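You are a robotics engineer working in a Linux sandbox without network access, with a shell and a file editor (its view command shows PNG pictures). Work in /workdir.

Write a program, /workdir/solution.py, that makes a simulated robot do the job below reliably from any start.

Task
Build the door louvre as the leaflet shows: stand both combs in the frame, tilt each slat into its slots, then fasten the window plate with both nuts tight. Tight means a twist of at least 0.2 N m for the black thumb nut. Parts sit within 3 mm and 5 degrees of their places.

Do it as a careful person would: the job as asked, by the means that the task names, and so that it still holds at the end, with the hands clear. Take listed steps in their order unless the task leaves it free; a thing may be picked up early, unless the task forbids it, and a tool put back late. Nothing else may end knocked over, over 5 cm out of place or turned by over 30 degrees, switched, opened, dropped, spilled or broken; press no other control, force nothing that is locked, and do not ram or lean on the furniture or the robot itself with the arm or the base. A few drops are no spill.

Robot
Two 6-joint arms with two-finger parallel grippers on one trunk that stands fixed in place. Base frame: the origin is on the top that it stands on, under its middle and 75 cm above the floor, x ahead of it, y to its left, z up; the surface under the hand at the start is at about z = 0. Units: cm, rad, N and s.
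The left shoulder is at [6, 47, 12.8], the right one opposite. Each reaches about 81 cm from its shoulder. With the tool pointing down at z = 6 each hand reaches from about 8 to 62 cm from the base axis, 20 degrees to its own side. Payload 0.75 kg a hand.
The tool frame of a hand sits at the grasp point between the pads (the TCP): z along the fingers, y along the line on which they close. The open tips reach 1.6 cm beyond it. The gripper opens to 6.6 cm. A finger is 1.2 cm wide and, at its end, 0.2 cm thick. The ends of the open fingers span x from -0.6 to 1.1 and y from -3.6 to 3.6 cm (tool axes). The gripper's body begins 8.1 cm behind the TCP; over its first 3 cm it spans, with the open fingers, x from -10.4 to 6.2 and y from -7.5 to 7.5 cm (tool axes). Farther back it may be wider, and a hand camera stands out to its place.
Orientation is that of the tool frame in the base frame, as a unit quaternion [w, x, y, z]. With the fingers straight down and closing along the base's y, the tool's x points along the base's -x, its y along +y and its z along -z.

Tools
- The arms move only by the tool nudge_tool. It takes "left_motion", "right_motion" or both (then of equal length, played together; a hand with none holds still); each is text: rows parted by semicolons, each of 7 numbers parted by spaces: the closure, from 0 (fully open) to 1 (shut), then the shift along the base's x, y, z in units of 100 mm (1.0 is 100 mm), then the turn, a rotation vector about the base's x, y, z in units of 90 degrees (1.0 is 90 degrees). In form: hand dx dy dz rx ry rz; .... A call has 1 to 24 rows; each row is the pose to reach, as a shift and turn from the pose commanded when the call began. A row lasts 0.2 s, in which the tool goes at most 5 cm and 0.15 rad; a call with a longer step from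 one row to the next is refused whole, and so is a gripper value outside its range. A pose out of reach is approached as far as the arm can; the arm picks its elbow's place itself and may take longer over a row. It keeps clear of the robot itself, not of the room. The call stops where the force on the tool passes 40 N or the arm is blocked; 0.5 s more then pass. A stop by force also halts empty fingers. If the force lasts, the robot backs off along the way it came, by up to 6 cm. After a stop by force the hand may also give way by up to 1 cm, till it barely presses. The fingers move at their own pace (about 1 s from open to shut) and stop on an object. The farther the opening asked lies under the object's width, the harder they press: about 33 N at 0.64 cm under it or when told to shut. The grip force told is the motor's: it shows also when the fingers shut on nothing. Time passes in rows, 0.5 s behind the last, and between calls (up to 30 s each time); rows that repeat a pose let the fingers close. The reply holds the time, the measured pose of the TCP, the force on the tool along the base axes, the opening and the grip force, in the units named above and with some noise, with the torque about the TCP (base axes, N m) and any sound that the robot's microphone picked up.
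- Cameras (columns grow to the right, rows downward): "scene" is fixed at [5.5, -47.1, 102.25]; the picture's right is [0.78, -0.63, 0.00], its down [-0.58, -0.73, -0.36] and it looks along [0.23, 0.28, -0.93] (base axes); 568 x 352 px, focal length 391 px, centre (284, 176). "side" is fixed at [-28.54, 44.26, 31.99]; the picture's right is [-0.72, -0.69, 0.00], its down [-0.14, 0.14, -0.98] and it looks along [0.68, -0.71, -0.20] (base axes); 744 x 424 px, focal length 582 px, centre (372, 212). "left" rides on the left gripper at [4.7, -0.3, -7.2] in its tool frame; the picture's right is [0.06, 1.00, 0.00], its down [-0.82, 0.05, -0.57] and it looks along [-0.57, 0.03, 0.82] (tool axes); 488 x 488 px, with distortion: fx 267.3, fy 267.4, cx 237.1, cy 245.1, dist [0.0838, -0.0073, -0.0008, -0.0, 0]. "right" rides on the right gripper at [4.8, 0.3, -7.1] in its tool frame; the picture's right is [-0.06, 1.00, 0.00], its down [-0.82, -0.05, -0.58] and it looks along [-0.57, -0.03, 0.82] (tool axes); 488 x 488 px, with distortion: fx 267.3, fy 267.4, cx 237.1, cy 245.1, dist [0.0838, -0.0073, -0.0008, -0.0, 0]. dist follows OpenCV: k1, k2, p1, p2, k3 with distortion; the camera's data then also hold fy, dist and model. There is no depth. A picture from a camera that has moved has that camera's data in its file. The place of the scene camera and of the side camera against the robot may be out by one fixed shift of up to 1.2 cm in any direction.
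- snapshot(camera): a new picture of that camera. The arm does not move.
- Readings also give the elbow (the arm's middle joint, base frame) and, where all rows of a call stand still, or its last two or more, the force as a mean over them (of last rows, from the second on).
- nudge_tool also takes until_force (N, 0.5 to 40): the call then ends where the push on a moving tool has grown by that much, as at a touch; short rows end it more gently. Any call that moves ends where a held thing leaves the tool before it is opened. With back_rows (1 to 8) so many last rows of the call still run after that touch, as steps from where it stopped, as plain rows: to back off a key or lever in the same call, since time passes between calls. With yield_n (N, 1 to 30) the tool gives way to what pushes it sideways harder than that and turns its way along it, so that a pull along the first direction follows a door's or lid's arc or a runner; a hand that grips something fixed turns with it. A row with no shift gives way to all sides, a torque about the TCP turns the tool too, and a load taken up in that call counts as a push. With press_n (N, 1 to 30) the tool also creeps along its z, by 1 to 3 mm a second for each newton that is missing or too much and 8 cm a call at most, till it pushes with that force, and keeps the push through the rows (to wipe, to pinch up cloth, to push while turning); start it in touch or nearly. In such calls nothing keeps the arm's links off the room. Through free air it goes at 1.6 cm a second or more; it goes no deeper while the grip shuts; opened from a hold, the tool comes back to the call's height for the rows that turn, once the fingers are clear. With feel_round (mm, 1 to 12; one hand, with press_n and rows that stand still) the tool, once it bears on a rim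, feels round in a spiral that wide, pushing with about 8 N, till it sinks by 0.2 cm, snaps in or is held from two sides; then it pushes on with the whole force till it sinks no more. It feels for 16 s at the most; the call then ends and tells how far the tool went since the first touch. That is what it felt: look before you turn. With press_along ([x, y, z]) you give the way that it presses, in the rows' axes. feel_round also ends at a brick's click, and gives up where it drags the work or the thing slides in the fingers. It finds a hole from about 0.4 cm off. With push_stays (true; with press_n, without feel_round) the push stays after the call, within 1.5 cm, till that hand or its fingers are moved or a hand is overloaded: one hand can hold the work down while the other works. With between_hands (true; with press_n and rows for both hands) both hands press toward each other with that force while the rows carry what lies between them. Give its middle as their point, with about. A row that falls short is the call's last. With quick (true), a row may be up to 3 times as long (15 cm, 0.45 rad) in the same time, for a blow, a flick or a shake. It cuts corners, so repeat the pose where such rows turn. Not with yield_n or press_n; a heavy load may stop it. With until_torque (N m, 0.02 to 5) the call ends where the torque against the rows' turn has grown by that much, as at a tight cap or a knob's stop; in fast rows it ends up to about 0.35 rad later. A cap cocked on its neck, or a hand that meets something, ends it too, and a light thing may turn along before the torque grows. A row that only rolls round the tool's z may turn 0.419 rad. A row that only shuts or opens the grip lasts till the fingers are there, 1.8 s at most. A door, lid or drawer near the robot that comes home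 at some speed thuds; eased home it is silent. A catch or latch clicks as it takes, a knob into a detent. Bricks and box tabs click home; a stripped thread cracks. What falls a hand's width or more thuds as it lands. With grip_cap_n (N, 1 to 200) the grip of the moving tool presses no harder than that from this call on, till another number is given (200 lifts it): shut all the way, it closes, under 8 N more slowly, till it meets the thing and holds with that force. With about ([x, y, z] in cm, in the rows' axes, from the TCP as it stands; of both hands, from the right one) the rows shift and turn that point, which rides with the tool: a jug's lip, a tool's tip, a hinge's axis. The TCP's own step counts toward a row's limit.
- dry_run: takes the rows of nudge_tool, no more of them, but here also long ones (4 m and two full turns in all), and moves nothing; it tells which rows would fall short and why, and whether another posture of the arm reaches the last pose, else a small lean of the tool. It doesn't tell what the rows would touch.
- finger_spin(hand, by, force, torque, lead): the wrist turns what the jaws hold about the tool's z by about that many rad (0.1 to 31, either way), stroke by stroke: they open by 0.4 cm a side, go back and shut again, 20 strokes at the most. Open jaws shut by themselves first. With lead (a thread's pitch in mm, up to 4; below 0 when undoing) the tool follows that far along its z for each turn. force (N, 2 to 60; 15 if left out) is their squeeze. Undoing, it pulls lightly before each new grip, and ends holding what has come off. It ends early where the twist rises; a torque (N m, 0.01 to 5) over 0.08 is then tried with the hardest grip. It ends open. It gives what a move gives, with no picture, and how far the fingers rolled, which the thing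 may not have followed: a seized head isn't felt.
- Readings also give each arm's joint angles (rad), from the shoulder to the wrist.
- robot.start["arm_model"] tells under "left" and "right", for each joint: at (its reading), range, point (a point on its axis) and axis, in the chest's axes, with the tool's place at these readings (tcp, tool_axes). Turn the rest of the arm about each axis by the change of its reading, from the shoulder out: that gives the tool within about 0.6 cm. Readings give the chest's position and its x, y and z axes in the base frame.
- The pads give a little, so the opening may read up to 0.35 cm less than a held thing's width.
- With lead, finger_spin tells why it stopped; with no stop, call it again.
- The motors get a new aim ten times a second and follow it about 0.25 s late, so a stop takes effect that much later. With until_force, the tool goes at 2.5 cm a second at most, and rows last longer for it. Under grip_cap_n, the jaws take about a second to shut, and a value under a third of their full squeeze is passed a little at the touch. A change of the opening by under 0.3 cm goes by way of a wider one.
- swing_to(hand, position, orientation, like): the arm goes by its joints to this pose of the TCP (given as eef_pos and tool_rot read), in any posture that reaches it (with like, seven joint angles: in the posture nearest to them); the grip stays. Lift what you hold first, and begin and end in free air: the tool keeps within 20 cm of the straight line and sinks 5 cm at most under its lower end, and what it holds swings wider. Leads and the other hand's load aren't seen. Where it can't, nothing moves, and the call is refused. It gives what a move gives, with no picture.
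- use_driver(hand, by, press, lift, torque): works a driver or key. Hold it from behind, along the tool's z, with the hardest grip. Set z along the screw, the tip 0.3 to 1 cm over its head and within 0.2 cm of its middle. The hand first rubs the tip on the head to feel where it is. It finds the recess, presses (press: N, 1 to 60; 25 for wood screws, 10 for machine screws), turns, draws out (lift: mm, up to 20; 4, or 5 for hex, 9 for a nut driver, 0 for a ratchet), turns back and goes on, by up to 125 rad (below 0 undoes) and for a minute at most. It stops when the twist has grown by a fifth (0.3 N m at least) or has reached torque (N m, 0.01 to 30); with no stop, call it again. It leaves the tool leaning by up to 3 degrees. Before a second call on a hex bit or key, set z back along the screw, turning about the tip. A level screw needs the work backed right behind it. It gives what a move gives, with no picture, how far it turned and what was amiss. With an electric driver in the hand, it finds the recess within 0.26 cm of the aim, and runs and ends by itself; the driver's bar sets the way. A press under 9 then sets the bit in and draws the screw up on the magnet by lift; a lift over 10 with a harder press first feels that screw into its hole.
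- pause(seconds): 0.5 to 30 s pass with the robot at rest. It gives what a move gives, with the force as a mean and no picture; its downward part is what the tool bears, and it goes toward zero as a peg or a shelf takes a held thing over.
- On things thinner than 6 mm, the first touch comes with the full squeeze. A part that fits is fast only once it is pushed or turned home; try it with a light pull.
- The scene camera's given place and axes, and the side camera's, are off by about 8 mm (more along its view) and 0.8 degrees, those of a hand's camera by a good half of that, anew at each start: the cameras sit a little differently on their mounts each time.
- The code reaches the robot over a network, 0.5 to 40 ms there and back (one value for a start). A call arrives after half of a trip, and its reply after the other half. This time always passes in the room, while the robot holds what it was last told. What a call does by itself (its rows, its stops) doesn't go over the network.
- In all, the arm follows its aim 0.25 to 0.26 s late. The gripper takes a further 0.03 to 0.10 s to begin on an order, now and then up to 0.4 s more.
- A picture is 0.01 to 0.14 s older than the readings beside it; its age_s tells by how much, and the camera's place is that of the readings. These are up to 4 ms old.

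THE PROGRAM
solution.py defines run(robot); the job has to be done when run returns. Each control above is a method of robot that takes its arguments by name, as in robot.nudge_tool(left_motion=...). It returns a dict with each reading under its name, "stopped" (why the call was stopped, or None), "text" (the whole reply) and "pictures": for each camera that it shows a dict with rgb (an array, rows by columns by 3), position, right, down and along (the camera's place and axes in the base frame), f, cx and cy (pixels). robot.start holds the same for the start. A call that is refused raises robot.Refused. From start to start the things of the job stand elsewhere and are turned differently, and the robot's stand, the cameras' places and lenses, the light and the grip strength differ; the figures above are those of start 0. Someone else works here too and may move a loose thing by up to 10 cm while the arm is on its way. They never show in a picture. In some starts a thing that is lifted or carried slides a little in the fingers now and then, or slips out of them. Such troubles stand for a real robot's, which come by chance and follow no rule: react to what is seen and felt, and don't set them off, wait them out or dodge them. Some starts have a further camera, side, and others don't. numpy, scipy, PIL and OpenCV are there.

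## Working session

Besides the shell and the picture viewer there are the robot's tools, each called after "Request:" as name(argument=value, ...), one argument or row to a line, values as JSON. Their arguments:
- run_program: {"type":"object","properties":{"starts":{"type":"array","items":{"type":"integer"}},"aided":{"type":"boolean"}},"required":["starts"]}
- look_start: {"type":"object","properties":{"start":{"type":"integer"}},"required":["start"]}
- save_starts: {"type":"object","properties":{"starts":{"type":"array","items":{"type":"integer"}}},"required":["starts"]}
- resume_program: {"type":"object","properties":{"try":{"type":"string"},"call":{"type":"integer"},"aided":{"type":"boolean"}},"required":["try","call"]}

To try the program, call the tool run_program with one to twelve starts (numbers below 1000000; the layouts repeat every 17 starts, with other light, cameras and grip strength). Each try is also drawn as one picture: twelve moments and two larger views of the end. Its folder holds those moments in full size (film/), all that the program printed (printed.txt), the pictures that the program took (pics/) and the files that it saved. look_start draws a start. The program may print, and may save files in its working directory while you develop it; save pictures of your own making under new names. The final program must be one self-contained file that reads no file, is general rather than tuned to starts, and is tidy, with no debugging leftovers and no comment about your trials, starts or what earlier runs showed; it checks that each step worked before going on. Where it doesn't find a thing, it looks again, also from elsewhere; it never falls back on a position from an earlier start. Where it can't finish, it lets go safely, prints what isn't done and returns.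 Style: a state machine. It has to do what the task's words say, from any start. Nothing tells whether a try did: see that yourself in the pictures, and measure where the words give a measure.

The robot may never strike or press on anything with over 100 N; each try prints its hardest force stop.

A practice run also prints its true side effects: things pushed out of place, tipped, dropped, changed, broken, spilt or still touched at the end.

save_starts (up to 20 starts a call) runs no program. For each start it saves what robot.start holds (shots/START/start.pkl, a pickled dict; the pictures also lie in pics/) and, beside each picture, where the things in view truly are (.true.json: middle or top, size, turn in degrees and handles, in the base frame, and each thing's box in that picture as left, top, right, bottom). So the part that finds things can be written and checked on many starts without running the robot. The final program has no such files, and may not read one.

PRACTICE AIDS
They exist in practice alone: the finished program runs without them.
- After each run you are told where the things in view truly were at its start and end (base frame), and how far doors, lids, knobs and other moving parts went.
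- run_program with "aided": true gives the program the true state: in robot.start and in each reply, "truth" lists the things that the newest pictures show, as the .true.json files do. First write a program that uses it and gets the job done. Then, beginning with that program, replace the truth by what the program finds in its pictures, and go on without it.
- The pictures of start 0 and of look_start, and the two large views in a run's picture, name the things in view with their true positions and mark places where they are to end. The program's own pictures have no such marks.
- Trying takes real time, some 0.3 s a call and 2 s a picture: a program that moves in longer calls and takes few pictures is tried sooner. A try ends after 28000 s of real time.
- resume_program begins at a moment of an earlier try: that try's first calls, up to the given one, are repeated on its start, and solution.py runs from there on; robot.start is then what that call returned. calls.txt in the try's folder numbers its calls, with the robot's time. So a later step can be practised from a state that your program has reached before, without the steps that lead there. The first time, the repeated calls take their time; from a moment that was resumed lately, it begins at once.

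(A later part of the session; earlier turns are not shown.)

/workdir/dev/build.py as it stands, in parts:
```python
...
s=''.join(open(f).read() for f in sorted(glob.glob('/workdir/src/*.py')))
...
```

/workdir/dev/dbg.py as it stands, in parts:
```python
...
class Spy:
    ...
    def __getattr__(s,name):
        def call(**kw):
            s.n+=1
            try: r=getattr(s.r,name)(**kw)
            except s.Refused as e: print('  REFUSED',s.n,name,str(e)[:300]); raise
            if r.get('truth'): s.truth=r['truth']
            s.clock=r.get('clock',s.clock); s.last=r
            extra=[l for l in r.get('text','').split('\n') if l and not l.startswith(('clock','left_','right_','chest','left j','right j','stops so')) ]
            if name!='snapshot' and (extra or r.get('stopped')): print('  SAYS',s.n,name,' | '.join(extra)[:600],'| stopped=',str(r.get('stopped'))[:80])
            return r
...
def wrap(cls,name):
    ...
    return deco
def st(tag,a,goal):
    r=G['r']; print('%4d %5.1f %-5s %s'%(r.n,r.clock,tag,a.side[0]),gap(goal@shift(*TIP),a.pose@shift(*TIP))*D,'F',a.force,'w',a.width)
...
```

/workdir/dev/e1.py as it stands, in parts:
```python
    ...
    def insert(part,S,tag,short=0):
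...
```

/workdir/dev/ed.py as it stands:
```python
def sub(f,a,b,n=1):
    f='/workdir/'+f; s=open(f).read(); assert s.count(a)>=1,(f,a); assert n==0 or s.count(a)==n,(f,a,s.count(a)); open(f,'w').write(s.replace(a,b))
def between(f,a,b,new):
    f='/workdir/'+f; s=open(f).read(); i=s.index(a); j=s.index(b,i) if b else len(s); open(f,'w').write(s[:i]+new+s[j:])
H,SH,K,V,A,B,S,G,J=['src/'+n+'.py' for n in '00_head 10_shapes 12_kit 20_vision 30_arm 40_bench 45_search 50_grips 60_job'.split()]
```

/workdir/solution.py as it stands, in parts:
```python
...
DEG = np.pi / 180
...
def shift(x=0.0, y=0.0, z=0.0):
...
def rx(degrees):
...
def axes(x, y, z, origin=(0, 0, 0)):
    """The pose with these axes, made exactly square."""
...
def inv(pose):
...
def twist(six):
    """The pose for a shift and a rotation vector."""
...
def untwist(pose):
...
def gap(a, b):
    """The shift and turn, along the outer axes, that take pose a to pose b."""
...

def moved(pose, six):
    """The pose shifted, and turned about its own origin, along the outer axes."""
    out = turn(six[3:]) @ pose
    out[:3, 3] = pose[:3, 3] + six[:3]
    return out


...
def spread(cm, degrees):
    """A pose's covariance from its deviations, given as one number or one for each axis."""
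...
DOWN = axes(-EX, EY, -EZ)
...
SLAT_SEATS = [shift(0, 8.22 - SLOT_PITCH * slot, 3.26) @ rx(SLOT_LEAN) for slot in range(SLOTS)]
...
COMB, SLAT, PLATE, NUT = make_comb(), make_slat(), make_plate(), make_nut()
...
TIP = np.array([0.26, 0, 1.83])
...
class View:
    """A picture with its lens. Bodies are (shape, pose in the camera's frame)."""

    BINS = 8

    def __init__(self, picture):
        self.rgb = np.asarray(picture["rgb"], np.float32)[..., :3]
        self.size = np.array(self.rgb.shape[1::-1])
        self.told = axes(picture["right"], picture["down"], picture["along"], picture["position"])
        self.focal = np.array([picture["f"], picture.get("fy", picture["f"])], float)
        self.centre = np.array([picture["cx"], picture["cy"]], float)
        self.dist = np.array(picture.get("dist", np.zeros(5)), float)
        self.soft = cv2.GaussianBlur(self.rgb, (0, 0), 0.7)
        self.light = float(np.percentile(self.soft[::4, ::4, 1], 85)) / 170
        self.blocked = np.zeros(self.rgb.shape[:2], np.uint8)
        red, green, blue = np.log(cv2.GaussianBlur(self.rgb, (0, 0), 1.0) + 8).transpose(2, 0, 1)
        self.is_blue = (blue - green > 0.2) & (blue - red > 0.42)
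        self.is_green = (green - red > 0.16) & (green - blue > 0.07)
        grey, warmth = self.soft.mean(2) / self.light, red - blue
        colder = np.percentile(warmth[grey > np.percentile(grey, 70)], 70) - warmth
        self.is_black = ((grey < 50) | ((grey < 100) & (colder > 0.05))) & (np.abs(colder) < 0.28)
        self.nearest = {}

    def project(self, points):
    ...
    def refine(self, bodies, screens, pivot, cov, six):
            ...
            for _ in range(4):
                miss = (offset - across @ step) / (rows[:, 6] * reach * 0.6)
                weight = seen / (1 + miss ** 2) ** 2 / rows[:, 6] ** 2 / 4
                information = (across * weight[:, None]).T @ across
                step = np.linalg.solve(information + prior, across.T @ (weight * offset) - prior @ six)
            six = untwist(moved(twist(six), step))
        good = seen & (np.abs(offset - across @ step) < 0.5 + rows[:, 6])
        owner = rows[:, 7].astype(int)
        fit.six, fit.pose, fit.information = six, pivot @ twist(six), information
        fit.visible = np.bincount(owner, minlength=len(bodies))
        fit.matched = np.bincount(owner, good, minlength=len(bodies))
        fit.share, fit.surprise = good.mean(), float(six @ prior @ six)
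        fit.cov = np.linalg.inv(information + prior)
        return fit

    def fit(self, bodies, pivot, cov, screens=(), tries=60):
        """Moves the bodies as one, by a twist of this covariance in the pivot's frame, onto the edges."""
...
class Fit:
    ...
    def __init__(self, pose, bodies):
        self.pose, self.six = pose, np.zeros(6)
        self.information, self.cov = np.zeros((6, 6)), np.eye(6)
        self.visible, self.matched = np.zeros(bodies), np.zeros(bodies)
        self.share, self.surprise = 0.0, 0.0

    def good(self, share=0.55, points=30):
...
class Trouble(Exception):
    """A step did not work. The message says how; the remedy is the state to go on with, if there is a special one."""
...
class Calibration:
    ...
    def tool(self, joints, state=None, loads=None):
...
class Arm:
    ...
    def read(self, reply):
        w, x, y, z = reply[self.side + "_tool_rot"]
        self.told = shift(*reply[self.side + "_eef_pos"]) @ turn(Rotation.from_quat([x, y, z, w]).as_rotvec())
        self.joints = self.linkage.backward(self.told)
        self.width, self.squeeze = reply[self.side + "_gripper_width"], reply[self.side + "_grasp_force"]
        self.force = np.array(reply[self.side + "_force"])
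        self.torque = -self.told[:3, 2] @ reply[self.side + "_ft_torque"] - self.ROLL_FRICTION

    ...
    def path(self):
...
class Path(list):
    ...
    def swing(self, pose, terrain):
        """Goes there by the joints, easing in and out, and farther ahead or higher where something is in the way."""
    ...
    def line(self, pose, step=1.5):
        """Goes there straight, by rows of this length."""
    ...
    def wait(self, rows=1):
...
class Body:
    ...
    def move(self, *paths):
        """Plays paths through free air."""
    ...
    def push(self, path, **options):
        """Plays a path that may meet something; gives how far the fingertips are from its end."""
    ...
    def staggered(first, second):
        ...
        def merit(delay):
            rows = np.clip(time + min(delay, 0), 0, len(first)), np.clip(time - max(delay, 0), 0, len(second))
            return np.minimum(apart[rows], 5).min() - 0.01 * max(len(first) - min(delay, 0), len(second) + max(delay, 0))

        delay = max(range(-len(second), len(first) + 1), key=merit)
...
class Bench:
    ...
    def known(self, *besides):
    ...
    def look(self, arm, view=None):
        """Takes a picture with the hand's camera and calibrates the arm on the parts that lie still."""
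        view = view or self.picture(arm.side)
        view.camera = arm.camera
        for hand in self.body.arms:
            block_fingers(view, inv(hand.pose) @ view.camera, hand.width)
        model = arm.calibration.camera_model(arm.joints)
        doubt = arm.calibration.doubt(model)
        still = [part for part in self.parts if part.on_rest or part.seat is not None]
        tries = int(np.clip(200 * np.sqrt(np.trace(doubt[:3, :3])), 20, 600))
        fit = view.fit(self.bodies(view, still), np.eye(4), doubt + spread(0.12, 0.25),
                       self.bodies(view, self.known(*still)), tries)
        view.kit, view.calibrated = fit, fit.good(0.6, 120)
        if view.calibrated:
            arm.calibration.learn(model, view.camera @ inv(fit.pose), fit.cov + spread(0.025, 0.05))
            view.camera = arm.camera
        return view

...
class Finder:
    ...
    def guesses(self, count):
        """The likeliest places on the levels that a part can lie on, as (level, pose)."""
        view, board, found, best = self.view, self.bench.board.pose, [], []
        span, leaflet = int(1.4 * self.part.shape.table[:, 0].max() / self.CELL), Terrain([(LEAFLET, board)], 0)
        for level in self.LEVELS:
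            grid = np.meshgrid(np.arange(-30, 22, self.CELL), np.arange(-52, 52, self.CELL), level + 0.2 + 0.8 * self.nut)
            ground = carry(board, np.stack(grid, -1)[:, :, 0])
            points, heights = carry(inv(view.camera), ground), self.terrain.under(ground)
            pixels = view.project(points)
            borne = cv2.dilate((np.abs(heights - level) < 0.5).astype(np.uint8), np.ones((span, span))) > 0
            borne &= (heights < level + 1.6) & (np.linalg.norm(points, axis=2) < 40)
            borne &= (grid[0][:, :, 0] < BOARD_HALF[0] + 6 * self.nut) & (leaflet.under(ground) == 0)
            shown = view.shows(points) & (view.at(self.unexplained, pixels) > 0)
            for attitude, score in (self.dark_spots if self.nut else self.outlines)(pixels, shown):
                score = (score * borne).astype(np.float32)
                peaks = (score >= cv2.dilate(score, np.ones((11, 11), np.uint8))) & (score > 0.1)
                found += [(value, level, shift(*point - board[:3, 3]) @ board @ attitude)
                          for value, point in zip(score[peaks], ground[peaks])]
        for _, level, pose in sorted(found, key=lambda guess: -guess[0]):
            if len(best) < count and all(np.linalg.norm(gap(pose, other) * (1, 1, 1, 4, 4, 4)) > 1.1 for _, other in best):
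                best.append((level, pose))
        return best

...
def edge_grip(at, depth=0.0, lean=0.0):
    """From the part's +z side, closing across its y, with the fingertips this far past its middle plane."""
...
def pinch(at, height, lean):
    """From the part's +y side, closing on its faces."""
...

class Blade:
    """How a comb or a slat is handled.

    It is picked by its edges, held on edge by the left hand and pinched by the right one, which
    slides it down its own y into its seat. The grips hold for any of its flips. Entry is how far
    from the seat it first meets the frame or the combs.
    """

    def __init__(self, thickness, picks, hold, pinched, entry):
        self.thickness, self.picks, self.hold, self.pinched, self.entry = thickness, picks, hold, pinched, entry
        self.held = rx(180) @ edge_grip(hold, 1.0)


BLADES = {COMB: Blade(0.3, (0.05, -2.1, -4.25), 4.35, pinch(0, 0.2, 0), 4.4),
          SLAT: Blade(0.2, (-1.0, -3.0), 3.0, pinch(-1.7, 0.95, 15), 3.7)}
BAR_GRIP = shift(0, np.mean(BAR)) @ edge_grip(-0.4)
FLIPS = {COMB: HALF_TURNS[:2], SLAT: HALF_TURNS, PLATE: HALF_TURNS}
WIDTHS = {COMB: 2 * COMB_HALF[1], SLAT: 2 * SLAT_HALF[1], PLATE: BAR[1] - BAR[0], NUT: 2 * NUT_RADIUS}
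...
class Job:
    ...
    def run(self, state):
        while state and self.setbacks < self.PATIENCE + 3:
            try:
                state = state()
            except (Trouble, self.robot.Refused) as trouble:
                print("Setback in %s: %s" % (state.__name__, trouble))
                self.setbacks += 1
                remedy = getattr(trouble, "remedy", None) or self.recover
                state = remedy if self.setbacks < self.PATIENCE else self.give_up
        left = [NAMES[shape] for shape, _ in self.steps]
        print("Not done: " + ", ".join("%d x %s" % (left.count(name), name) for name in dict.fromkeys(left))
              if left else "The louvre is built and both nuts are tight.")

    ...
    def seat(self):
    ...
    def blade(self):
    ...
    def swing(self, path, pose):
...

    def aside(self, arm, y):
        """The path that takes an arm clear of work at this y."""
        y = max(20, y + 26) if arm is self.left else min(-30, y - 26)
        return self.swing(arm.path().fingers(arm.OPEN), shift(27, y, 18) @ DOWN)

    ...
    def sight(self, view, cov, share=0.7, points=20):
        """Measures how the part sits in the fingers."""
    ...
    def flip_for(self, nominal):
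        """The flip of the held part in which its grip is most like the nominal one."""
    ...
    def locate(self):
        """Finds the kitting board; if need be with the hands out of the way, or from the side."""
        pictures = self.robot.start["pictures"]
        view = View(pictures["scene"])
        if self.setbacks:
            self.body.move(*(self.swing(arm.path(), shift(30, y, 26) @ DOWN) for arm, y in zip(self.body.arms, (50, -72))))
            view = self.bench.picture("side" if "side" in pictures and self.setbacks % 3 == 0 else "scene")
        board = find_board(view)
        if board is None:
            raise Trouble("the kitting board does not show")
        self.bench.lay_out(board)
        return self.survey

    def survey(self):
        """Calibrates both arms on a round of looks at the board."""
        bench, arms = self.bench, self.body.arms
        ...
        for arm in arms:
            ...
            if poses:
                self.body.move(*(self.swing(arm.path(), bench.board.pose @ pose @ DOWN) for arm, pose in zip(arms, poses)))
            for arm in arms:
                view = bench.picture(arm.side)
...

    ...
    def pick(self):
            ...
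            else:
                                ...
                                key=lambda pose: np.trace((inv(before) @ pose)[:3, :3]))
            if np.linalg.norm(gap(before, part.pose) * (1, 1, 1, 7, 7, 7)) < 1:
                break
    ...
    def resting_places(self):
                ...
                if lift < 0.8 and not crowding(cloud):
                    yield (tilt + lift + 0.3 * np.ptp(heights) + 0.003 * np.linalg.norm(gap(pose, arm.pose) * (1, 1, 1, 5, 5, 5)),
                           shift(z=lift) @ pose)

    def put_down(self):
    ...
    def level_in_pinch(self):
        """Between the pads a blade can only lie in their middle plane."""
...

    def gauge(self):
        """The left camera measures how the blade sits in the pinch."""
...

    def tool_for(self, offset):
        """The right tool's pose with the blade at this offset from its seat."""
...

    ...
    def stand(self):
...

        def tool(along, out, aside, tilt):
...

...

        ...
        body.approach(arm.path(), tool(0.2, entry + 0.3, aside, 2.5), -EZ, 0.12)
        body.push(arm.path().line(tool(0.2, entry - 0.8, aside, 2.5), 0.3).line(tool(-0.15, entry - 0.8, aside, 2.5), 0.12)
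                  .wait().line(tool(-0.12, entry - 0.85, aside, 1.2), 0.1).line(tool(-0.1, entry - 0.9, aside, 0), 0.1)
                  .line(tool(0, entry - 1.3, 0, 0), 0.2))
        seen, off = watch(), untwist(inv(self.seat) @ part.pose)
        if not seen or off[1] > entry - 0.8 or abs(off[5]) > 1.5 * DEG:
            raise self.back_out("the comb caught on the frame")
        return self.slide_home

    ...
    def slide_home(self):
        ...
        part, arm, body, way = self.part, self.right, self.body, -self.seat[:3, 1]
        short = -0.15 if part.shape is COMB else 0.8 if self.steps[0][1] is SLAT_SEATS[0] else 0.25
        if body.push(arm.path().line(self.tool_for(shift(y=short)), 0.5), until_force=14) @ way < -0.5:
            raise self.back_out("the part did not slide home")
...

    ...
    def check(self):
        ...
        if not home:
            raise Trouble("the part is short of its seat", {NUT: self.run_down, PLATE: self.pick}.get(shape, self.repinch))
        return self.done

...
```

```bash
cd /workdir/dev; grep -n "\.squeeze\b\|\.force\b\|\.information\|view\.kit\|\.surprise" ../src/*.py; cat > /tmp/e.py <<'EOF'
from ed import *
sub(A,'''        self.width, self.squeeze = reply[self.side + "_gripper_width"], reply[self.side + "_grasp_force"]
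        self.force = np.array(reply[self.side + "_force"])
''','''        self.width = reply[self.side + "_gripper_width"]
''')
sub(A,'''            return np.minimum(apart[rows], 5).min() - 0.01 * max(len(first) - min(delay, 0), len(second) + max(delay, 0))
''','''            duration = max(len(first) - min(delay, 0), len(second) + max(delay, 0))
            return np.minimum(apart[rows], 5).min() - 0.01 * duration
''')
sub(S,'''            grid = np.meshgrid(np.arange(-30, 22, self.CELL), np.arange(-52, 52, self.CELL), level + 0.2 + 0.8 * self.nut)
''','''            middle = level + 0.2 + 0.8 * self.nut
            grid = np.meshgrid(np.arange(-30, 22, self.CELL), np.arange(-52, 52, self.CELL), middle)
''')
sub(S,'''            if len(best) < count and all(np.linalg.norm(gap(pose, other) * (1, 1, 1, 4, 4, 4)) > 1.1 for _, other in best):
''','''            if len(best) < count and all(difference(pose, other, 4) > 1.1 for _, other in best):
''')
sub(H,'''def moved(pose, six):''','''def difference(a, b, lever):
    """The shift and the turn between two poses in one number; the turn counts with this lever."""
    return np.linalg.norm(gap(a, b) * np.repeat((1, lever), 3))


def moved(pose, six):''')
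sub(J,'''            self.body.move(*(self.swing(arm.path(), shift(30, y, 26) @ DOWN) for arm, y in zip(self.body.arms, (50, -72))))
''','''            self.swing_both(shift(30, 50, 26) @ DOWN, shift(30, -72, 26) @ DOWN)
''')
sub(J,'''                self.body.move(*(self.swing(arm.path(), bench.board.pose @ pose @ DOWN) for arm, pose in zip(arms, poses)))
''','''                self.swing_both(*(bench.board.pose @ pose @ DOWN for pose in poses))
''')
sub(J,'''    def aside(self, arm, y):''','''    def swing_both(self, left, right):
        self.body.move(self.swing(self.left.path(), left), self.swing(self.right.path(), right))

    def aside(self, arm, y):''')
sub(J,'''            if np.linalg.norm(gap(before, part.pose) * (1, 1, 1, 7, 7, 7)) < 1:''','''            if difference(before, part.pose, 7) < 1:''')
sub(J,'''                    yield (tilt + lift + 0.3 * np.ptp(heights) + 0.003 * np.linalg.norm(gap(pose, arm.pose) * (1, 1, 1, 5, 5, 5)),
                           shift(z=lift) @ pose)
''','''                    cost = tilt + lift + 0.3 * np.ptp(heights) + 0.003 * difference(pose, arm.pose, 5)
                    yield cost, shift(z=lift) @ pose
''')
sub(J,'''        body.push(arm.path().line(tool(0.2, entry - 0.8, aside, 2.5), 0.3).line(tool(-0.15, entry - 0.8, aside, 2.5), 0.12)
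                  .wait().line(tool(-0.12, entry - 0.85, aside, 1.2), 0.1).line(tool(-0.1, entry - 0.9, aside, 0), 0.1)
                  .line(tool(0, entry - 1.3, 0, 0), 0.2))
''','''        body.push(arm.path().line(tool(0.2, entry - 0.8, aside, 2.5), 0.3)
                  .line(tool(-0.15, entry - 0.8, aside, 2.5), 0.12).wait()
                  .line(tool(-0.12, entry - 0.85, aside, 1.2), 0.1)
                  .line(tool(-0.1, entry - 0.9, aside, 0), 0.1)
                  .line(tool(0, entry - 1.3, 0, 0), 0.2))
''')
sub(J,'''            raise Trouble("the part is short of its seat", {NUT: self.run_down, PLATE: self.pick}.get(shape, self.repinch))
''','''            remedy = {NUT: self.run_down, PLATE: self.pick}.get(shape, self.repinch)
            raise Trouble("the part is short of its seat", remedy)
''')
between(J,'    def gauge(self):','    def tool_for','''    def pinch_error(self):
        """How far the fingertips are from their place on the blade, along the blade's axes."""
        nominal = self.blade.pinched
        return gap(nominal @ shift(*TIP), inv(self.part.grip @ self.flip_for(nominal)) @ shift(*TIP))

    def gauge(self):
        """The left camera measures how the blade sits in the pinch."""
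        self.sight(self.bench.look(self.left), spread((0.5, 0.5, 0.2), (2, 2, 6)), 0.64)
        self.level_in_pinch()
        along, out, *_, turned = self.pinch_error()
        deepest, shallowest = self.blade.leeway
        if abs(along) > 0.8 or not deepest < out < shallowest or abs(turned) > 10 * DEG:
            raise Trouble("the part sits askew in the pinch", self.relay)
        return self.stand if self.part.shape is COMB else self.slot

''')
sub(J,'''        short = -0.15 if part.shape is COMB else 0.8 if self.steps[0][1] is SLAT_SEATS[0] else 0.25
''','''        room = 0.8 if self.steps[0][1] is SLAT_SEATS[0] else 0.25
        short = -0.15 if part.shape is COMB else room + max(0, -0.15 - self.pinch_error()[1])
''')
between(G,'class Blade:','BAR_GRIP','''class Blade:
    """How a comb or a slat is handled.

    It is picked by its edges, held on edge by the left hand and pinched by the right one, which
    slides it down its own y into its seat. The grips hold for any of its flips. Leeway is how far
    the pinch may be off along y, entry how far from its seat the blade first meets the frame or
    the combs.
    """

    def __init__(self, thickness, picks, hold, pinched, leeway, entry):
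        self.thickness, self.picks, self.hold, self.held = thickness, picks, hold, rx(180) @ edge_grip(hold, 1.0)
        self.pinched, self.leeway, self.entry = pinched, leeway, entry


BLADES = {COMB: Blade(0.3, (0.05, -2.1, -4.25), 4.35, pinch(0, 0.2, 0), (-0.85, 0.85), 4.4),
          SLAT: Blade(0.2, (-1.0, -3.0), 3.0, pinch(-1.7, 0.95, 15), (-0.55, 0.35), 3.7)}
''')
sub(J,'''            except (Trouble, self.robot.Refused) as trouble:''','''            except (Trouble, self.robot.Refused, ValueError, cv2.error) as trouble:''')
sub(V,'''        fit.six, fit.pose, fit.information = six, pivot @ twist(six), information
''','''        fit.pose = pivot @ twist(six)
''')
sub(V,'''        self.pose, self.six = pose, np.zeros(6)
        self.information, self.cov = np.zeros((6, 6)), np.eye(6)
''','''        self.pose, self.cov = pose, np.eye(6)
''')
sub(B,'''        view.kit, view.calibrated = fit, fit.good(0.6, 120)
''','''        view.calibrated = fit.good(0.6, 120)
''')
sub(V,'''        self.nearest = {}
''','''        self.camera, self.calibrated, self.nearest = self.told, False, {}
''')
sub(V,'''    """A picture with its lens. Bodies are (shape, pose in the camera's frame)."""''','''    """A picture with its lens, and its camera's pose as told and as known. Bodies are (shape, pose in the camera)."""''')
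sub('dev/dbg.py','''def st(tag,a,goal):''','''@wrap(Arm,'read')
def _(old,s,r): old(s,r); s.force=np.array(r[s.side+'_force']); s.squeeze=r[s.side+'_grasp_force']
@wrap(View,'fit')
def _(old,s,bodies,pivot,*a,**k):
    f=old(s,bodies,pivot,*a,**k); f.six=untwist(inv(pivot)@f.pose); s.kit=f; return f
def st(tag,a,goal):''')
sub('dev/dbg.py','''if name!='snapshot' and (extra or r.get('stopped')):''','''if name!='snapshot' and (extra or r.get('stopped')) and 'torque grew' not in str(r.get('stopped')):''')
EOF
python3 - <<'EOF'
import sys; sys.path.insert(0,'/workdir/dev'); exec(open('/tmp/e.py').read())
EOF
awk 'length>120{print FILENAME":"FNR": "length}' ../src/*.py; python3 build.py dbg.py; cat fake.py | head -50; grep -n "STATES=" ../solution.py
```

```text
../src/20_vision.py:186:        fit.six, fit.pose, fit.information = six, pivot @ twist(six), information
../src/20_vision.py:189:        fit.share, fit.surprise = good.mean(), float(six @ prior @ six)
../src/20_vision.py:201:                   - 0.003 * fit.surprise)
../src/20_vision.py:209:        self.information, self.cov = np.zeros((6, 6)), np.eye(6)
../src/20_vision.py:211:        self.share, self.surprise = 0.0, 0.0
../src/30_arm.py:174:        self.width, self.squeeze = reply[self.side + "_gripper_width"], reply[self.side + "_grasp_force"]
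../src/30_arm.py:175:        self.force = np.array(reply[self.side + "_force"])
../src/40_bench.py:111:        view.kit, view.calibrated = fit, fit.good(0.6, 120)
../src/60_job.py:232:        self.squeeze(arm, width)
../src/60_job.py:319:        self.squeeze(taker, width)
../src/60_job.py:429:        self.squeeze(arm, blade.thickness)
2105 lines
from lib import *
class Fake:
    """perfect kinematics, logs clearances"""
    Refused=RuntimeError
    def __init__(s,n=0):
        s.start=pickle.load(open('/workdir/shots/%d/start.pkl'%n,'rb')); s.r={k:v for k,v in s.start.items() if k!='pictures'}; s.r['text']=''; s.r['stopped']=None; s.t=0; s.n=0; s.cmd={}; s.log=True
    def put(s,side,P):
        s.cmd[side]=P; x,y,z,w=Rotation.from_matrix(P[:3,:3]).as_quat(); s.r[side+'_eef_pos']=P[:3,3]; s.r[side+'_tool_rot']=[w,x,y,z]
    def swing_to(s,hand,position,orientation,like):
        w,x,y,z=orientation; s.put(hand,shift(*position)@turn(Rotation.from_quat([x,y,z,w]).as_rotvec())); return s.r
    def nudge_tool(s,**kw):
        s.n+=1; job=s.job; rows={a:np.array([r.split() for r in kw[a.side+'_motion'].split(';')],float) for a in job.body.arms if a.side+'_motion' in kw}
        n=len(next(iter(rows.values()))); s.t+=.2*n+.5; c0=dict(s.cmd); T=job.bench.terrain(*([job.part] if job.part else []),spare=0.0); lo={a.side[0]:9 for a in rows}; mg=dict(lo); ap=99; cr=0
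        for i in range(n):
            for a,r in rows.items():
                P=moved(c0[a.side],r[i,1:]*np.repeat([10,np.pi/2],3)); s.put(a.side,P); w=6.6*(1-r[i,0])
                if w<.01: w=s.width(a)
                s.r[a.side+'_gripper_width']=w; a.width=w
                cr=max(cr,crowding(carry(P,a.points()))); lo[a.side[0]]=min(lo[a.side[0]],T.clearance(carry(P,a.points()))); mg[a.side[0]]=min(mg[a.side[0]],a.linkage.margin(a.linkage.backward(P)))
            ap=min(ap,cdist(*[carry(s.cmd[a.side],a.points()) for a in job.body.arms]).min())
        if s.log: print('  %3d %5.1f rows %2d'%(s.n,s.t,n),' '.join('%s %s clr %.1f mg %.2f'%(a.side[0],np.round(s.cmd[a.side][:3,3]),lo[a.side[0]],mg[a.side[0]]) for a in rows),'apart %.1f crowd %.1f'%(ap,cr))
        return s.r
    def width(s,a): return s.want-.1
    def __getattr__(s,k):
        return lambda **kw: s.r
def make(n=0,board=shift(36.2,-24.5,0),nuts=None):
    r=Fake(n); job=r.job=Job(r)
    class V: calibrated=True
    Bench.look=lambda s,a,v=None:V(); Bench.picture=lambda s,c:V(); Bench.learn_mount=lambda s,a,v:True; Bench.follow_frame=lambda s,v:v
    def meas(s,v,part,cov,guess=None,tries=0):
        f=Fit(part.pose if guess is None else guess,1); f.share=1; f.matched[:]=500; return f
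    Bench.measure=meas; Job.survey.__globals__['find_board']=lambda v:board
    Friction.lead=lambda s,l,w:np.zeros(6)
    nuts=nuts or [shift(17,-10,1),shift(31,-15,2.2)]
    def find(s,v,near=None):
        if s.part.pose is None: s.part.pose=getattr(s.part,'was',None) if hasattr(s.part,'was') else nuts.pop(0)
        return True
    Job.find=find; pd=Job.put_down
    def put_down(s): pd(s); s.part.was=s.part.pose; print('   put at',untwist(s.part.pose),'tilt %.0f'%np.degrees(np.arccos(min(1,s.part.pose[2,2]))))
    Job.put_down=put_down
    Fake.finger_spin=lambda s,**k:dict(s.r,stopped='torque')
    sq=Job.squeeze
    def squeeze(s,a,w,*k): r.want=w; return sq(s,a,w,*k)
    Job.squeeze=squeeze
    return r,job
def drive(r,job,st,show,stop=-1):
    t=time.time()
    while st and len(job.steps)>stop:
        r.log=len(job.steps) in show
        if r.log or st==job.pick: print(st.__name__,len(job.steps),'%.0f'%r.t,'cpu %.0f'%(time.time()-t))
1982:STATES=['locate', 'survey', 'choose', 'search', 'pick', 'carry_on', 'set_down', 'relay', 'hand_over', 'show', 'gauge', 'stand', 'slot', 'slide_home', 'repinch', 'lay', 'thread', 'run_down', 'tighten', 'check', 'done', 'recover', 'give_up', 'finish']
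```

Request:
run_program(
  starts=[51,52,54,55,57,60,61,62,63,65,66,67],
  aided=true,
)

```text
start 51: the program ran to its end; ended at 735 s after 463 calls; force stops 0; side effects: none; picture: runs/021_start51/film.png
truly, at the start (base frame, cm): comb plate middle [25.0, -24.5, 2.9], turned -90.0 degrees; comb plate middle [36.2, -59.0, 2.9], turned 0.0 degrees; louvre slat middle [43.6, -6.5, 2.8], turned -90.0 degrees; louvre slat middle [29.8, -6.5, 2.8], turned -90.0 degrees; louvre slat middle [43.6, -0.3, 2.8], turned -90.0 degrees; louvre slat middle [29.8, -0.3, 2.8], turned -90.0 degrees; louvre slat middle [43.6, 5.9, 2.8], turned -90.0 degrees; louvre slat middle [29.8, 5.9, 2.8], turned -90.0 degrees; louvre slat middle [43.6, 12.1, 2.8], turned -90.0 degrees; louvre slat middle [29.8, 12.1, 2.8], turned -90.0 degrees; louvre slat middle [31.2, -24.5, 2.8], turned 0.0 degrees; small window plate middle [36.2, -47.3, 2.8], turned 0.0 degrees; black thumb nut middle [17.2, -10.4, 0.8], turned 161.0 degrees; black thumb nut middle [18.9, -15.1, 0.8], turned -77.0 degrees; louvre frame middle [42.4, -24.5, 4.3], turned -90.0 degrees; green kitting board middle [36.2, -24.5, 1.4], turned -90.0 degrees
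truly, at the end (base frame, cm): comb plate middle [47.1, -24.5, 3.8], turned -90.0 degrees; comb plate middle [37.6, -24.5, 3.8], turned -90.0 degrees; louvre slat middle [42.4, -16.3, 4.4], turned -90.0 degrees; louvre slat middle [42.4, -20.6, 4.4], turned -90.0 degrees; louvre slat middle [42.4, -22.7, 4.4], turned -90.0 degrees; louvre slat middle [42.4, -24.9, 4.4], turned 90.0 degrees; louvre slat middle [42.4, -27.0, 4.4], turned -90.0 degrees; louvre slat middle [42.4, -29.2, 4.4], turned 90.0 degrees; louvre slat middle [42.4, -31.3, 4.4], turned -90.0 degrees; louvre slat middle [42.4, -33.5, 4.4], turned 90.0 degrees; louvre slat middle [42.3, -18.4, 4.4], turned 90.0 degrees; small window plate middle [42.3, -24.5, 6.1], turned 90.0 degrees; black thumb nut middle [42.3, -36.4, 6.9], turned 141.0 degrees; black thumb nut middle [42.3, -12.8, 6.9], turned -103.0 degrees; green kitting board middle [36.2, -24.5, 1.4], turned -90.0 degrees; louvre frame middle [42.3, -24.6, 4.3], turned -90.0 degrees
[0.08, -0.04, 0.16] w 2.45 25.2 False
 447 720.2 roll  [-0.01 -0.01 -0.  ] q6 0.476 F [ 0.  -0.1  1.6] T 0.20 [0.01, -0.05, 0.24] w 2.45 25.3 False
 448 721.0 roll  [-0.01 -0.01  0.  ] q6 0.524 F [ 0.8 -1.2  2.8] T 0.17 [0.01, -0.03, 0.21] w 2.45 25.2 False
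 449 721.7 roll  [-0.01 -0.01 -0.01] q6 0.573 F [ 0.2 -0.1  3. ] T 0.21 [0.02, -0.06, 0.25] w 2.45 24.8 False
 450 722.4 roll  [ 0.   -0.01 -0.  ] q6 0.630 F [2.  1.  2.4] T 0.23 [0.07, 0.03, 0.27] w 2.45 25.2 False
 451 723.1 roll  [ 0.01 -0.01  0.  ] q6 0.673 F [ 0.6 -0.9  4.2] T 0.30 [-0.02, 0.06, 0.34] w 2.45 25.2 False
 452 723.9 roll  [ 0.   -0.01 -0.01] q6 0.716 F [-0.4 -0.9  5.6] T 0.29 [-0.03, 0.04, 0.33] w 2.45 24.9 False
 453 724.6 roll  [-0.02 -0.01  0.  ] q6 0.775 F [-0.5  0.2  1.3] T 0.29 [0.03, -0.12, 0.33] w 2.45 25.0 False
 454 725.5 roll  [ 0.03 -0.04 -0.01] q6 0.817 F [ 1.  -0.3  3.5] T 0.24 [0.02, -0.09, 0.28] w 2.48 25.1 False
 455 726.3 roll  [-0.02 -0.   -0.01] q6 0.873 F [ 1.  -0.9  3.9] T 0.22 [-0.07, 0.06, 0.26] w 2.48 25.2 False
 456 727.0 roll  [ 0.02 -0.03 -0.01] q6 0.926 F [0.5 0.1 6.1] T 0.21 [0.0, 0.09, 0.25] w 2.48 25.0 False
 457 727.7 roll  [ 0.01 -0.02 -0.01] q6 0.972 F [0.2 0.  2.7] T 0.17 [-0.06, 0.04, 0.21] w 2.48 24.8 False
 458 728.5 roll  [-0.05  0.02 -0.01] q6 1.025 F [-0.1 -0.1  0.1] T 0.14 [0.02, -0.06, 0.18] w 2.48 25.4 False
 459 729.4 grip  r [ 0.01  0.02 -0.1   0.12 -0.29 -0.77] F [0.3 0.1 1.4] w 3.78
 460 730.7 push  r [ 0.03 -0.02  0.07 -0.1  -0.34 -0.06] F [ 0.  -0.1 -2.1] w 3.78
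== check call 460 t 731 real 1543 steps left 1
 461 732.8 move  r [ 0.04 -0.06  0.08  0.18 -0.19 -0.05] F [3.2 0.4 0.2] w 6.58
 461 732.8 move  l [-0.02 -0.01  0.19 -0.08  0.07  0.14] F [-0.5  0.6 -2.2] w 6.61
 462       look  r 0.94 482 [ 0.02  0.08 -0.02  0.08 -0.16  0.06]
           frame           [ 0.05 -0.03  0.02  0.01 -0.01 -0.1 ] tot [-0.04 -0.07  0.01 -0.03  0.04 -0.07]
           meas    0.83 55 [ 0.   -0.02  0.02 -0.18  0.07  0.  ]
           meas    0.83 55 [-0.03 -0.02 -0.63 -0.18  0.06 -0.  ]
   TRUTH black thumb nut [-0.1 -0.1 -0.3] 141.0 0   seen [ 0.   -0.02  0.02 -0.18  0.07  0.  ]
== done call 462 t 733 real 1546 steps left 1
== choose call 462 t 733 real 1546 steps left 0
== finish call 462 t 733 real 1546 steps left 0
 463 734.8 move  l [-0.04 -0.07  0.1  -0.09  0.12  0.21] F [ 1.3 -1.9  0.5] w 6.61
 463 734.8 move  r [ 0.03 -0.04  0.02 -0.38 -0.21 -0.  ] F [2.5 0.5 0.8] w 6.58
The louvre is built and both nuts are tight.
END 463 734.8 1547.5284802913666

start 52: the program ran to its end; ended at 729 s after 454 calls; force stops 0; side effects: none; picture: runs/021_start52/film.png
truly, at the start (base frame, cm): comb plate middle [25.0, -24.5, 2.9], turned -90.0 degrees; comb plate middle [36.2, -59.0, 2.9], turned 0.0 degrees; louvre slat middle [43.6, -6.5, 2.8], turned -90.0 degrees; louvre slat middle [29.8, -6.5, 2.8], turned -90.0 degrees; louvre slat middle [43.6, -0.3, 2.8], turned -90.0 degrees; louvre slat middle [29.8, -0.3, 2.8], turned -90.0 degrees; louvre slat middle [43.6, 5.9, 2.8], turned -90.0 degrees; louvre slat middle [29.8, 5.9, 2.8], turned -90.0 degrees; louvre slat middle [43.6, 12.1, 2.8], turned -90.0 degrees; louvre slat middle [29.8, 12.1, 2.8], turned -90.0 degrees; louvre slat middle [31.2, -24.5, 2.8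], turned 0.0 degrees; small window plate middle [36.2, -47.3, 2.8], turned 0.0 degrees; black thumb nut middle [20.4, -0.9, 1.0], turned 56.0 degrees; black thumb nut middle [15.3, -24.5, 0.8], turned -23.0 degrees; louvre frame middle [42.4, -24.5, 4.3], turned -90.0 degrees; green kitting board middle [36.2, -24.5, 1.4], turned -90.0 degrees
truly, at the end (base frame, cm): comb plate middle [47.1, -24.6, 3.8], turned -90.0 degrees; comb plate middle [37.6, -24.5, 3.8], turned -90.0 degrees; louvre slat middle [42.3, -16.3, 4.4], turned -90.0 degrees; louvre slat middle [42.4, -20.6, 4.4], turned -90.0 degrees; louvre slat middle [42.3, -22.7, 4.4], turned -90.0 degrees; louvre slat middle [42.3, -24.9, 4.4], turned 90.0 degrees; louvre slat middle [42.3, -27.0, 4.4], turned -90.0 degrees; louvre slat middle [42.3, -29.2, 4.4], turned 90.0 degrees; louvre slat middle [42.3, -31.3, 4.4], turned -90.0 degrees; louvre slat middle [42.4, -33.5, 4.4], turned 90.0 degrees; louvre slat middle [42.4, -18.4, 4.4], turned 90.0 degrees; small window plate middle [42.4, -24.6, 6.1], turned 90.0 degrees; black thumb nut middle [42.3, -36.3, 6.9], turned 34.0 degrees; black thumb nut middle [42.3, -12.7, 6.9], turned -65.0 degrees; green kitting board middle [36.2, -24.5, 1.4], turned -90.0 degrees; louvre frame middle [42.3, -24.5, 4.3], turned -90.0 degrees

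 440 715.1 move  l [-0.03  0.19 -0.4   0.55  0.41  0.01] F [-0.5  0.  -0.1] w 6.59
 441       look  r 0.83 408 [ 0.    0.1  -0.06  0.46 -0.11 -0.23]
           frame           [-0.03 -0.02 -0.04  0.02 -0.04 -0.23] tot [ 0.02 -0.1  -0.07  0.04 -0.02 -0.22]
           meas    0.79 53 [ 0.    0.03 -0.07 -0.06  0.06  0.  ]
           meas    0.79 53 [-0.02  0.03 -0.71 -0.07  0.09 -0.  ]
   TRUTH black thumb nut [-0.1  0.  -0.3] 50.0 0   seen [ 0.    0.03 -0.07 -0.06  0.06  0.  ]
== tighten call 441 t 715 real 1439 steps left 1
 442 717.4 move  r [-0.03  0.05 -0.03  0.02  0.16  0.26] F [ 0.3 -0.6  1. ] w 3.82
 443 718.3 grip  r [-0.09 -0.03 -0.13 -0.11  0.23  0.12] F [-0.2  0.9  2.7] w 2.45
 444 719.0 roll  [-0.   -0.01 -0.  ] q6 0.354 F [-0.1  0.1  5.3] T 0.18 [0.18, 0.12, 0.22] w 2.45 33.0 False
 445 719.8 roll  [ 0. -0.  0.] q6 0.398 F [-0.7 -0.7  4.6] T 0.22 [0.09, -0.04, 0.26] w 2.45 33.1 False
 446 720.5 roll  [-0.   -0.01 -0.  ] q6 0.443 F [-0.3 -1.1  4.8] T 0.21 [0.07, -0.03, 0.25] w 2.45 32.6 False
 447 721.2 roll  [ 0.   -0.01 -0.01] q6 0.504 F [-0.8  0.   5.8] T 0.31 [0.22, 0.11, 0.35] w 2.45 33.4 False
 448 722.0 roll  [ 0.  0. -0.] q6 0.545 F [-0.8  0.1  5.5] T 0.34 [0.15, -0.02, 0.38] w 2.45 32.7 False
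 449 722.7 roll  [-0.   -0.01 -0.  ] q6 0.596 F [-0.1 -0.2  5.5] T 0.37 [0.14, 0.01, 0.41] w 2.45 33.5 False
 450 723.6 grip  r [-0.01  0.01 -0.01  0.   -0.01 -0.36] F [-0.8  0.3  1. ] w 3.74
 451 725.0 push  r [ 0.16 -0.01 -0.1  -0.14 -0.28 -0.4 ] F [ 0.2 -0.3 -2. ] w 3.74
== check call 451 t 725 real 1459 steps left 1
 452 726.3 move  r [ 0.01  0.07 -0.11  0.23 -0.04 -0.07] F [ 3.1  0.7 -0.4] w 6.59
 452 726.3 move  l [ 0.13 -0.03  0.32 -0.35 -0.2   0.  ] F [-0.3  0.3 -1.9] w 6.59
 453       look  r 0.87 425 [ 0.01  0.2  -0.03  0.55  0.03 -0.23]
           frame           [-0.09  0.01  0.05 -0.05  0.07  0.17] tot [-0.08 -0.09 -0.02 -0.01  0.06 -0.05]
           meas    0.85 57 [ 0.01  0.03 -0.03 -0.15  0.12  0.  ]
           meas    0.85 57 [-0.02  0.03 -0.67 -0.16  0.11 -0.  ]
   TRUTH black thumb nut [-0.1  0.  -0.3] 34.0 0   seen [ 0.01  0.03 -0.03 -0.15  0.11  0.  ]
== done call 453 t 726 real 1462 steps left 1
== choose call 453 t 726 real 1462 steps left 0
== finish call 453 t 726 real 1462 steps left 0
 454 728.8 move  l [ 0.06  0.    0.17 -0.21 -0.02 -0.11] F [ 0.7 -1.9  0.8] w 6.59
 454 728.8 move  r [-0.09  0.08  0.04 -0.44 -0.06  0.07] F [2.1 0.4 1.1] w 6.59
The louvre is built and both nuts are tight.
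END 454 728.8 1463.7847447395325

start 54: the program ran to its end; ended at 810 s after 500 calls; force stops 0; side effects: none; picture: runs/021_start54/film.png
truly, at the start (base frame, cm): comb plate middle [25.0, -24.5, 2.9], turned -90.0 degrees; comb plate middle [36.2, -59.0, 2.9], turned 0.0 degrees; louvre slat middle [43.6, -6.5, 2.8], turned -90.0 degrees; louvre slat middle [29.8, -6.5, 2.8], turned -90.0 degrees; louvre slat middle [43.6, -0.3, 2.8], turned -90.0 degrees; louvre slat middle [29.8, -0.3, 2.8], turned -90.0 degrees; louvre slat middle [43.6, 5.9, 2.8], turned -90.0 degrees; louvre slat middle [29.8, 5.9, 2.8], turned -90.0 degrees; louvre slat middle [43.6, 12.1, 2.8], turned -90.0 degrees; louvre slat middle [29.8, 12.1, 2.8], turned -90.0 degrees; louvre slat middle [31.2, -24.5, 2.8], turned 0.0 degrees; small window plate middle [36.2, -47.3, 2.8], turned 0.0 degrees; black thumb nut middle [16.8, -16.3, 0.8], turned -49.0 degrees; black thumb nut middle [30.3, -14.7, 2.0], turned 68.0 degrees; louvre frame middle [42.4, -24.5, 4.3], turned -90.0 degrees; green kitting board middle [36.2, -24.5, 1.4], turned -90.0 degrees
truly, at the end (base frame, cm): comb plate middle [47.1, -24.6, 3.8], turned -90.0 degrees; comb plate middle [37.6, -24.5, 3.8], turned -90.0 degrees; louvre slat middle [42.4, -16.3, 4.4], turned -90.0 degrees; louvre slat middle [42.3, -20.6, 4.4], turned -90.0 degrees; louvre slat middle [42.4, -22.8, 4.4], turned -90.0 degrees; louvre slat middle [42.4, -24.9, 4.4], turned 90.0 degrees; louvre slat middle [42.4, -27.1, 4.4], turned -90.0 degrees; louvre slat middle [42.3, -29.2, 4.4], turned 90.0 degrees; louvre slat middle [42.4, -31.4, 4.4], turned -90.0 degrees; louvre slat middle [42.3, -33.5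, 4.4], turned 90.0 degrees; louvre slat middle [42.3, -18.5, 4.4], turned -90.0 degrees; small window plate middle [42.4, -24.6, 6.1], turned 90.0 degrees; black thumb nut middle [42.3, -12.7, 6.9], turned -179.0 degrees; black thumb nut middle [42.3, -36.3, 6.9], turned 47.0 degrees; green kitting board middle [36.2, -24.5, 1.4], turned -90.0 degrees; louvre frame middle [42.3, -24.5, 4.3], turned -90.0 degrees
 0.11 -0.11  0.11] F [2.2 2.  3.3] w 2.46
 484 794.5 roll  [-0.02 -0.02 -0.01] q6 0.290 F [0.1 1.6 2.5] T 0.04 [0.09, -0.02, 0.08] w 2.45 31.5 False
 485 795.3 roll  [ 0.02 -0.01 -0.01] q6 0.334 F [1.7 0.2 4.9] T 0.04 [-0.03, 0.03, 0.08] w 2.44 30.6 False
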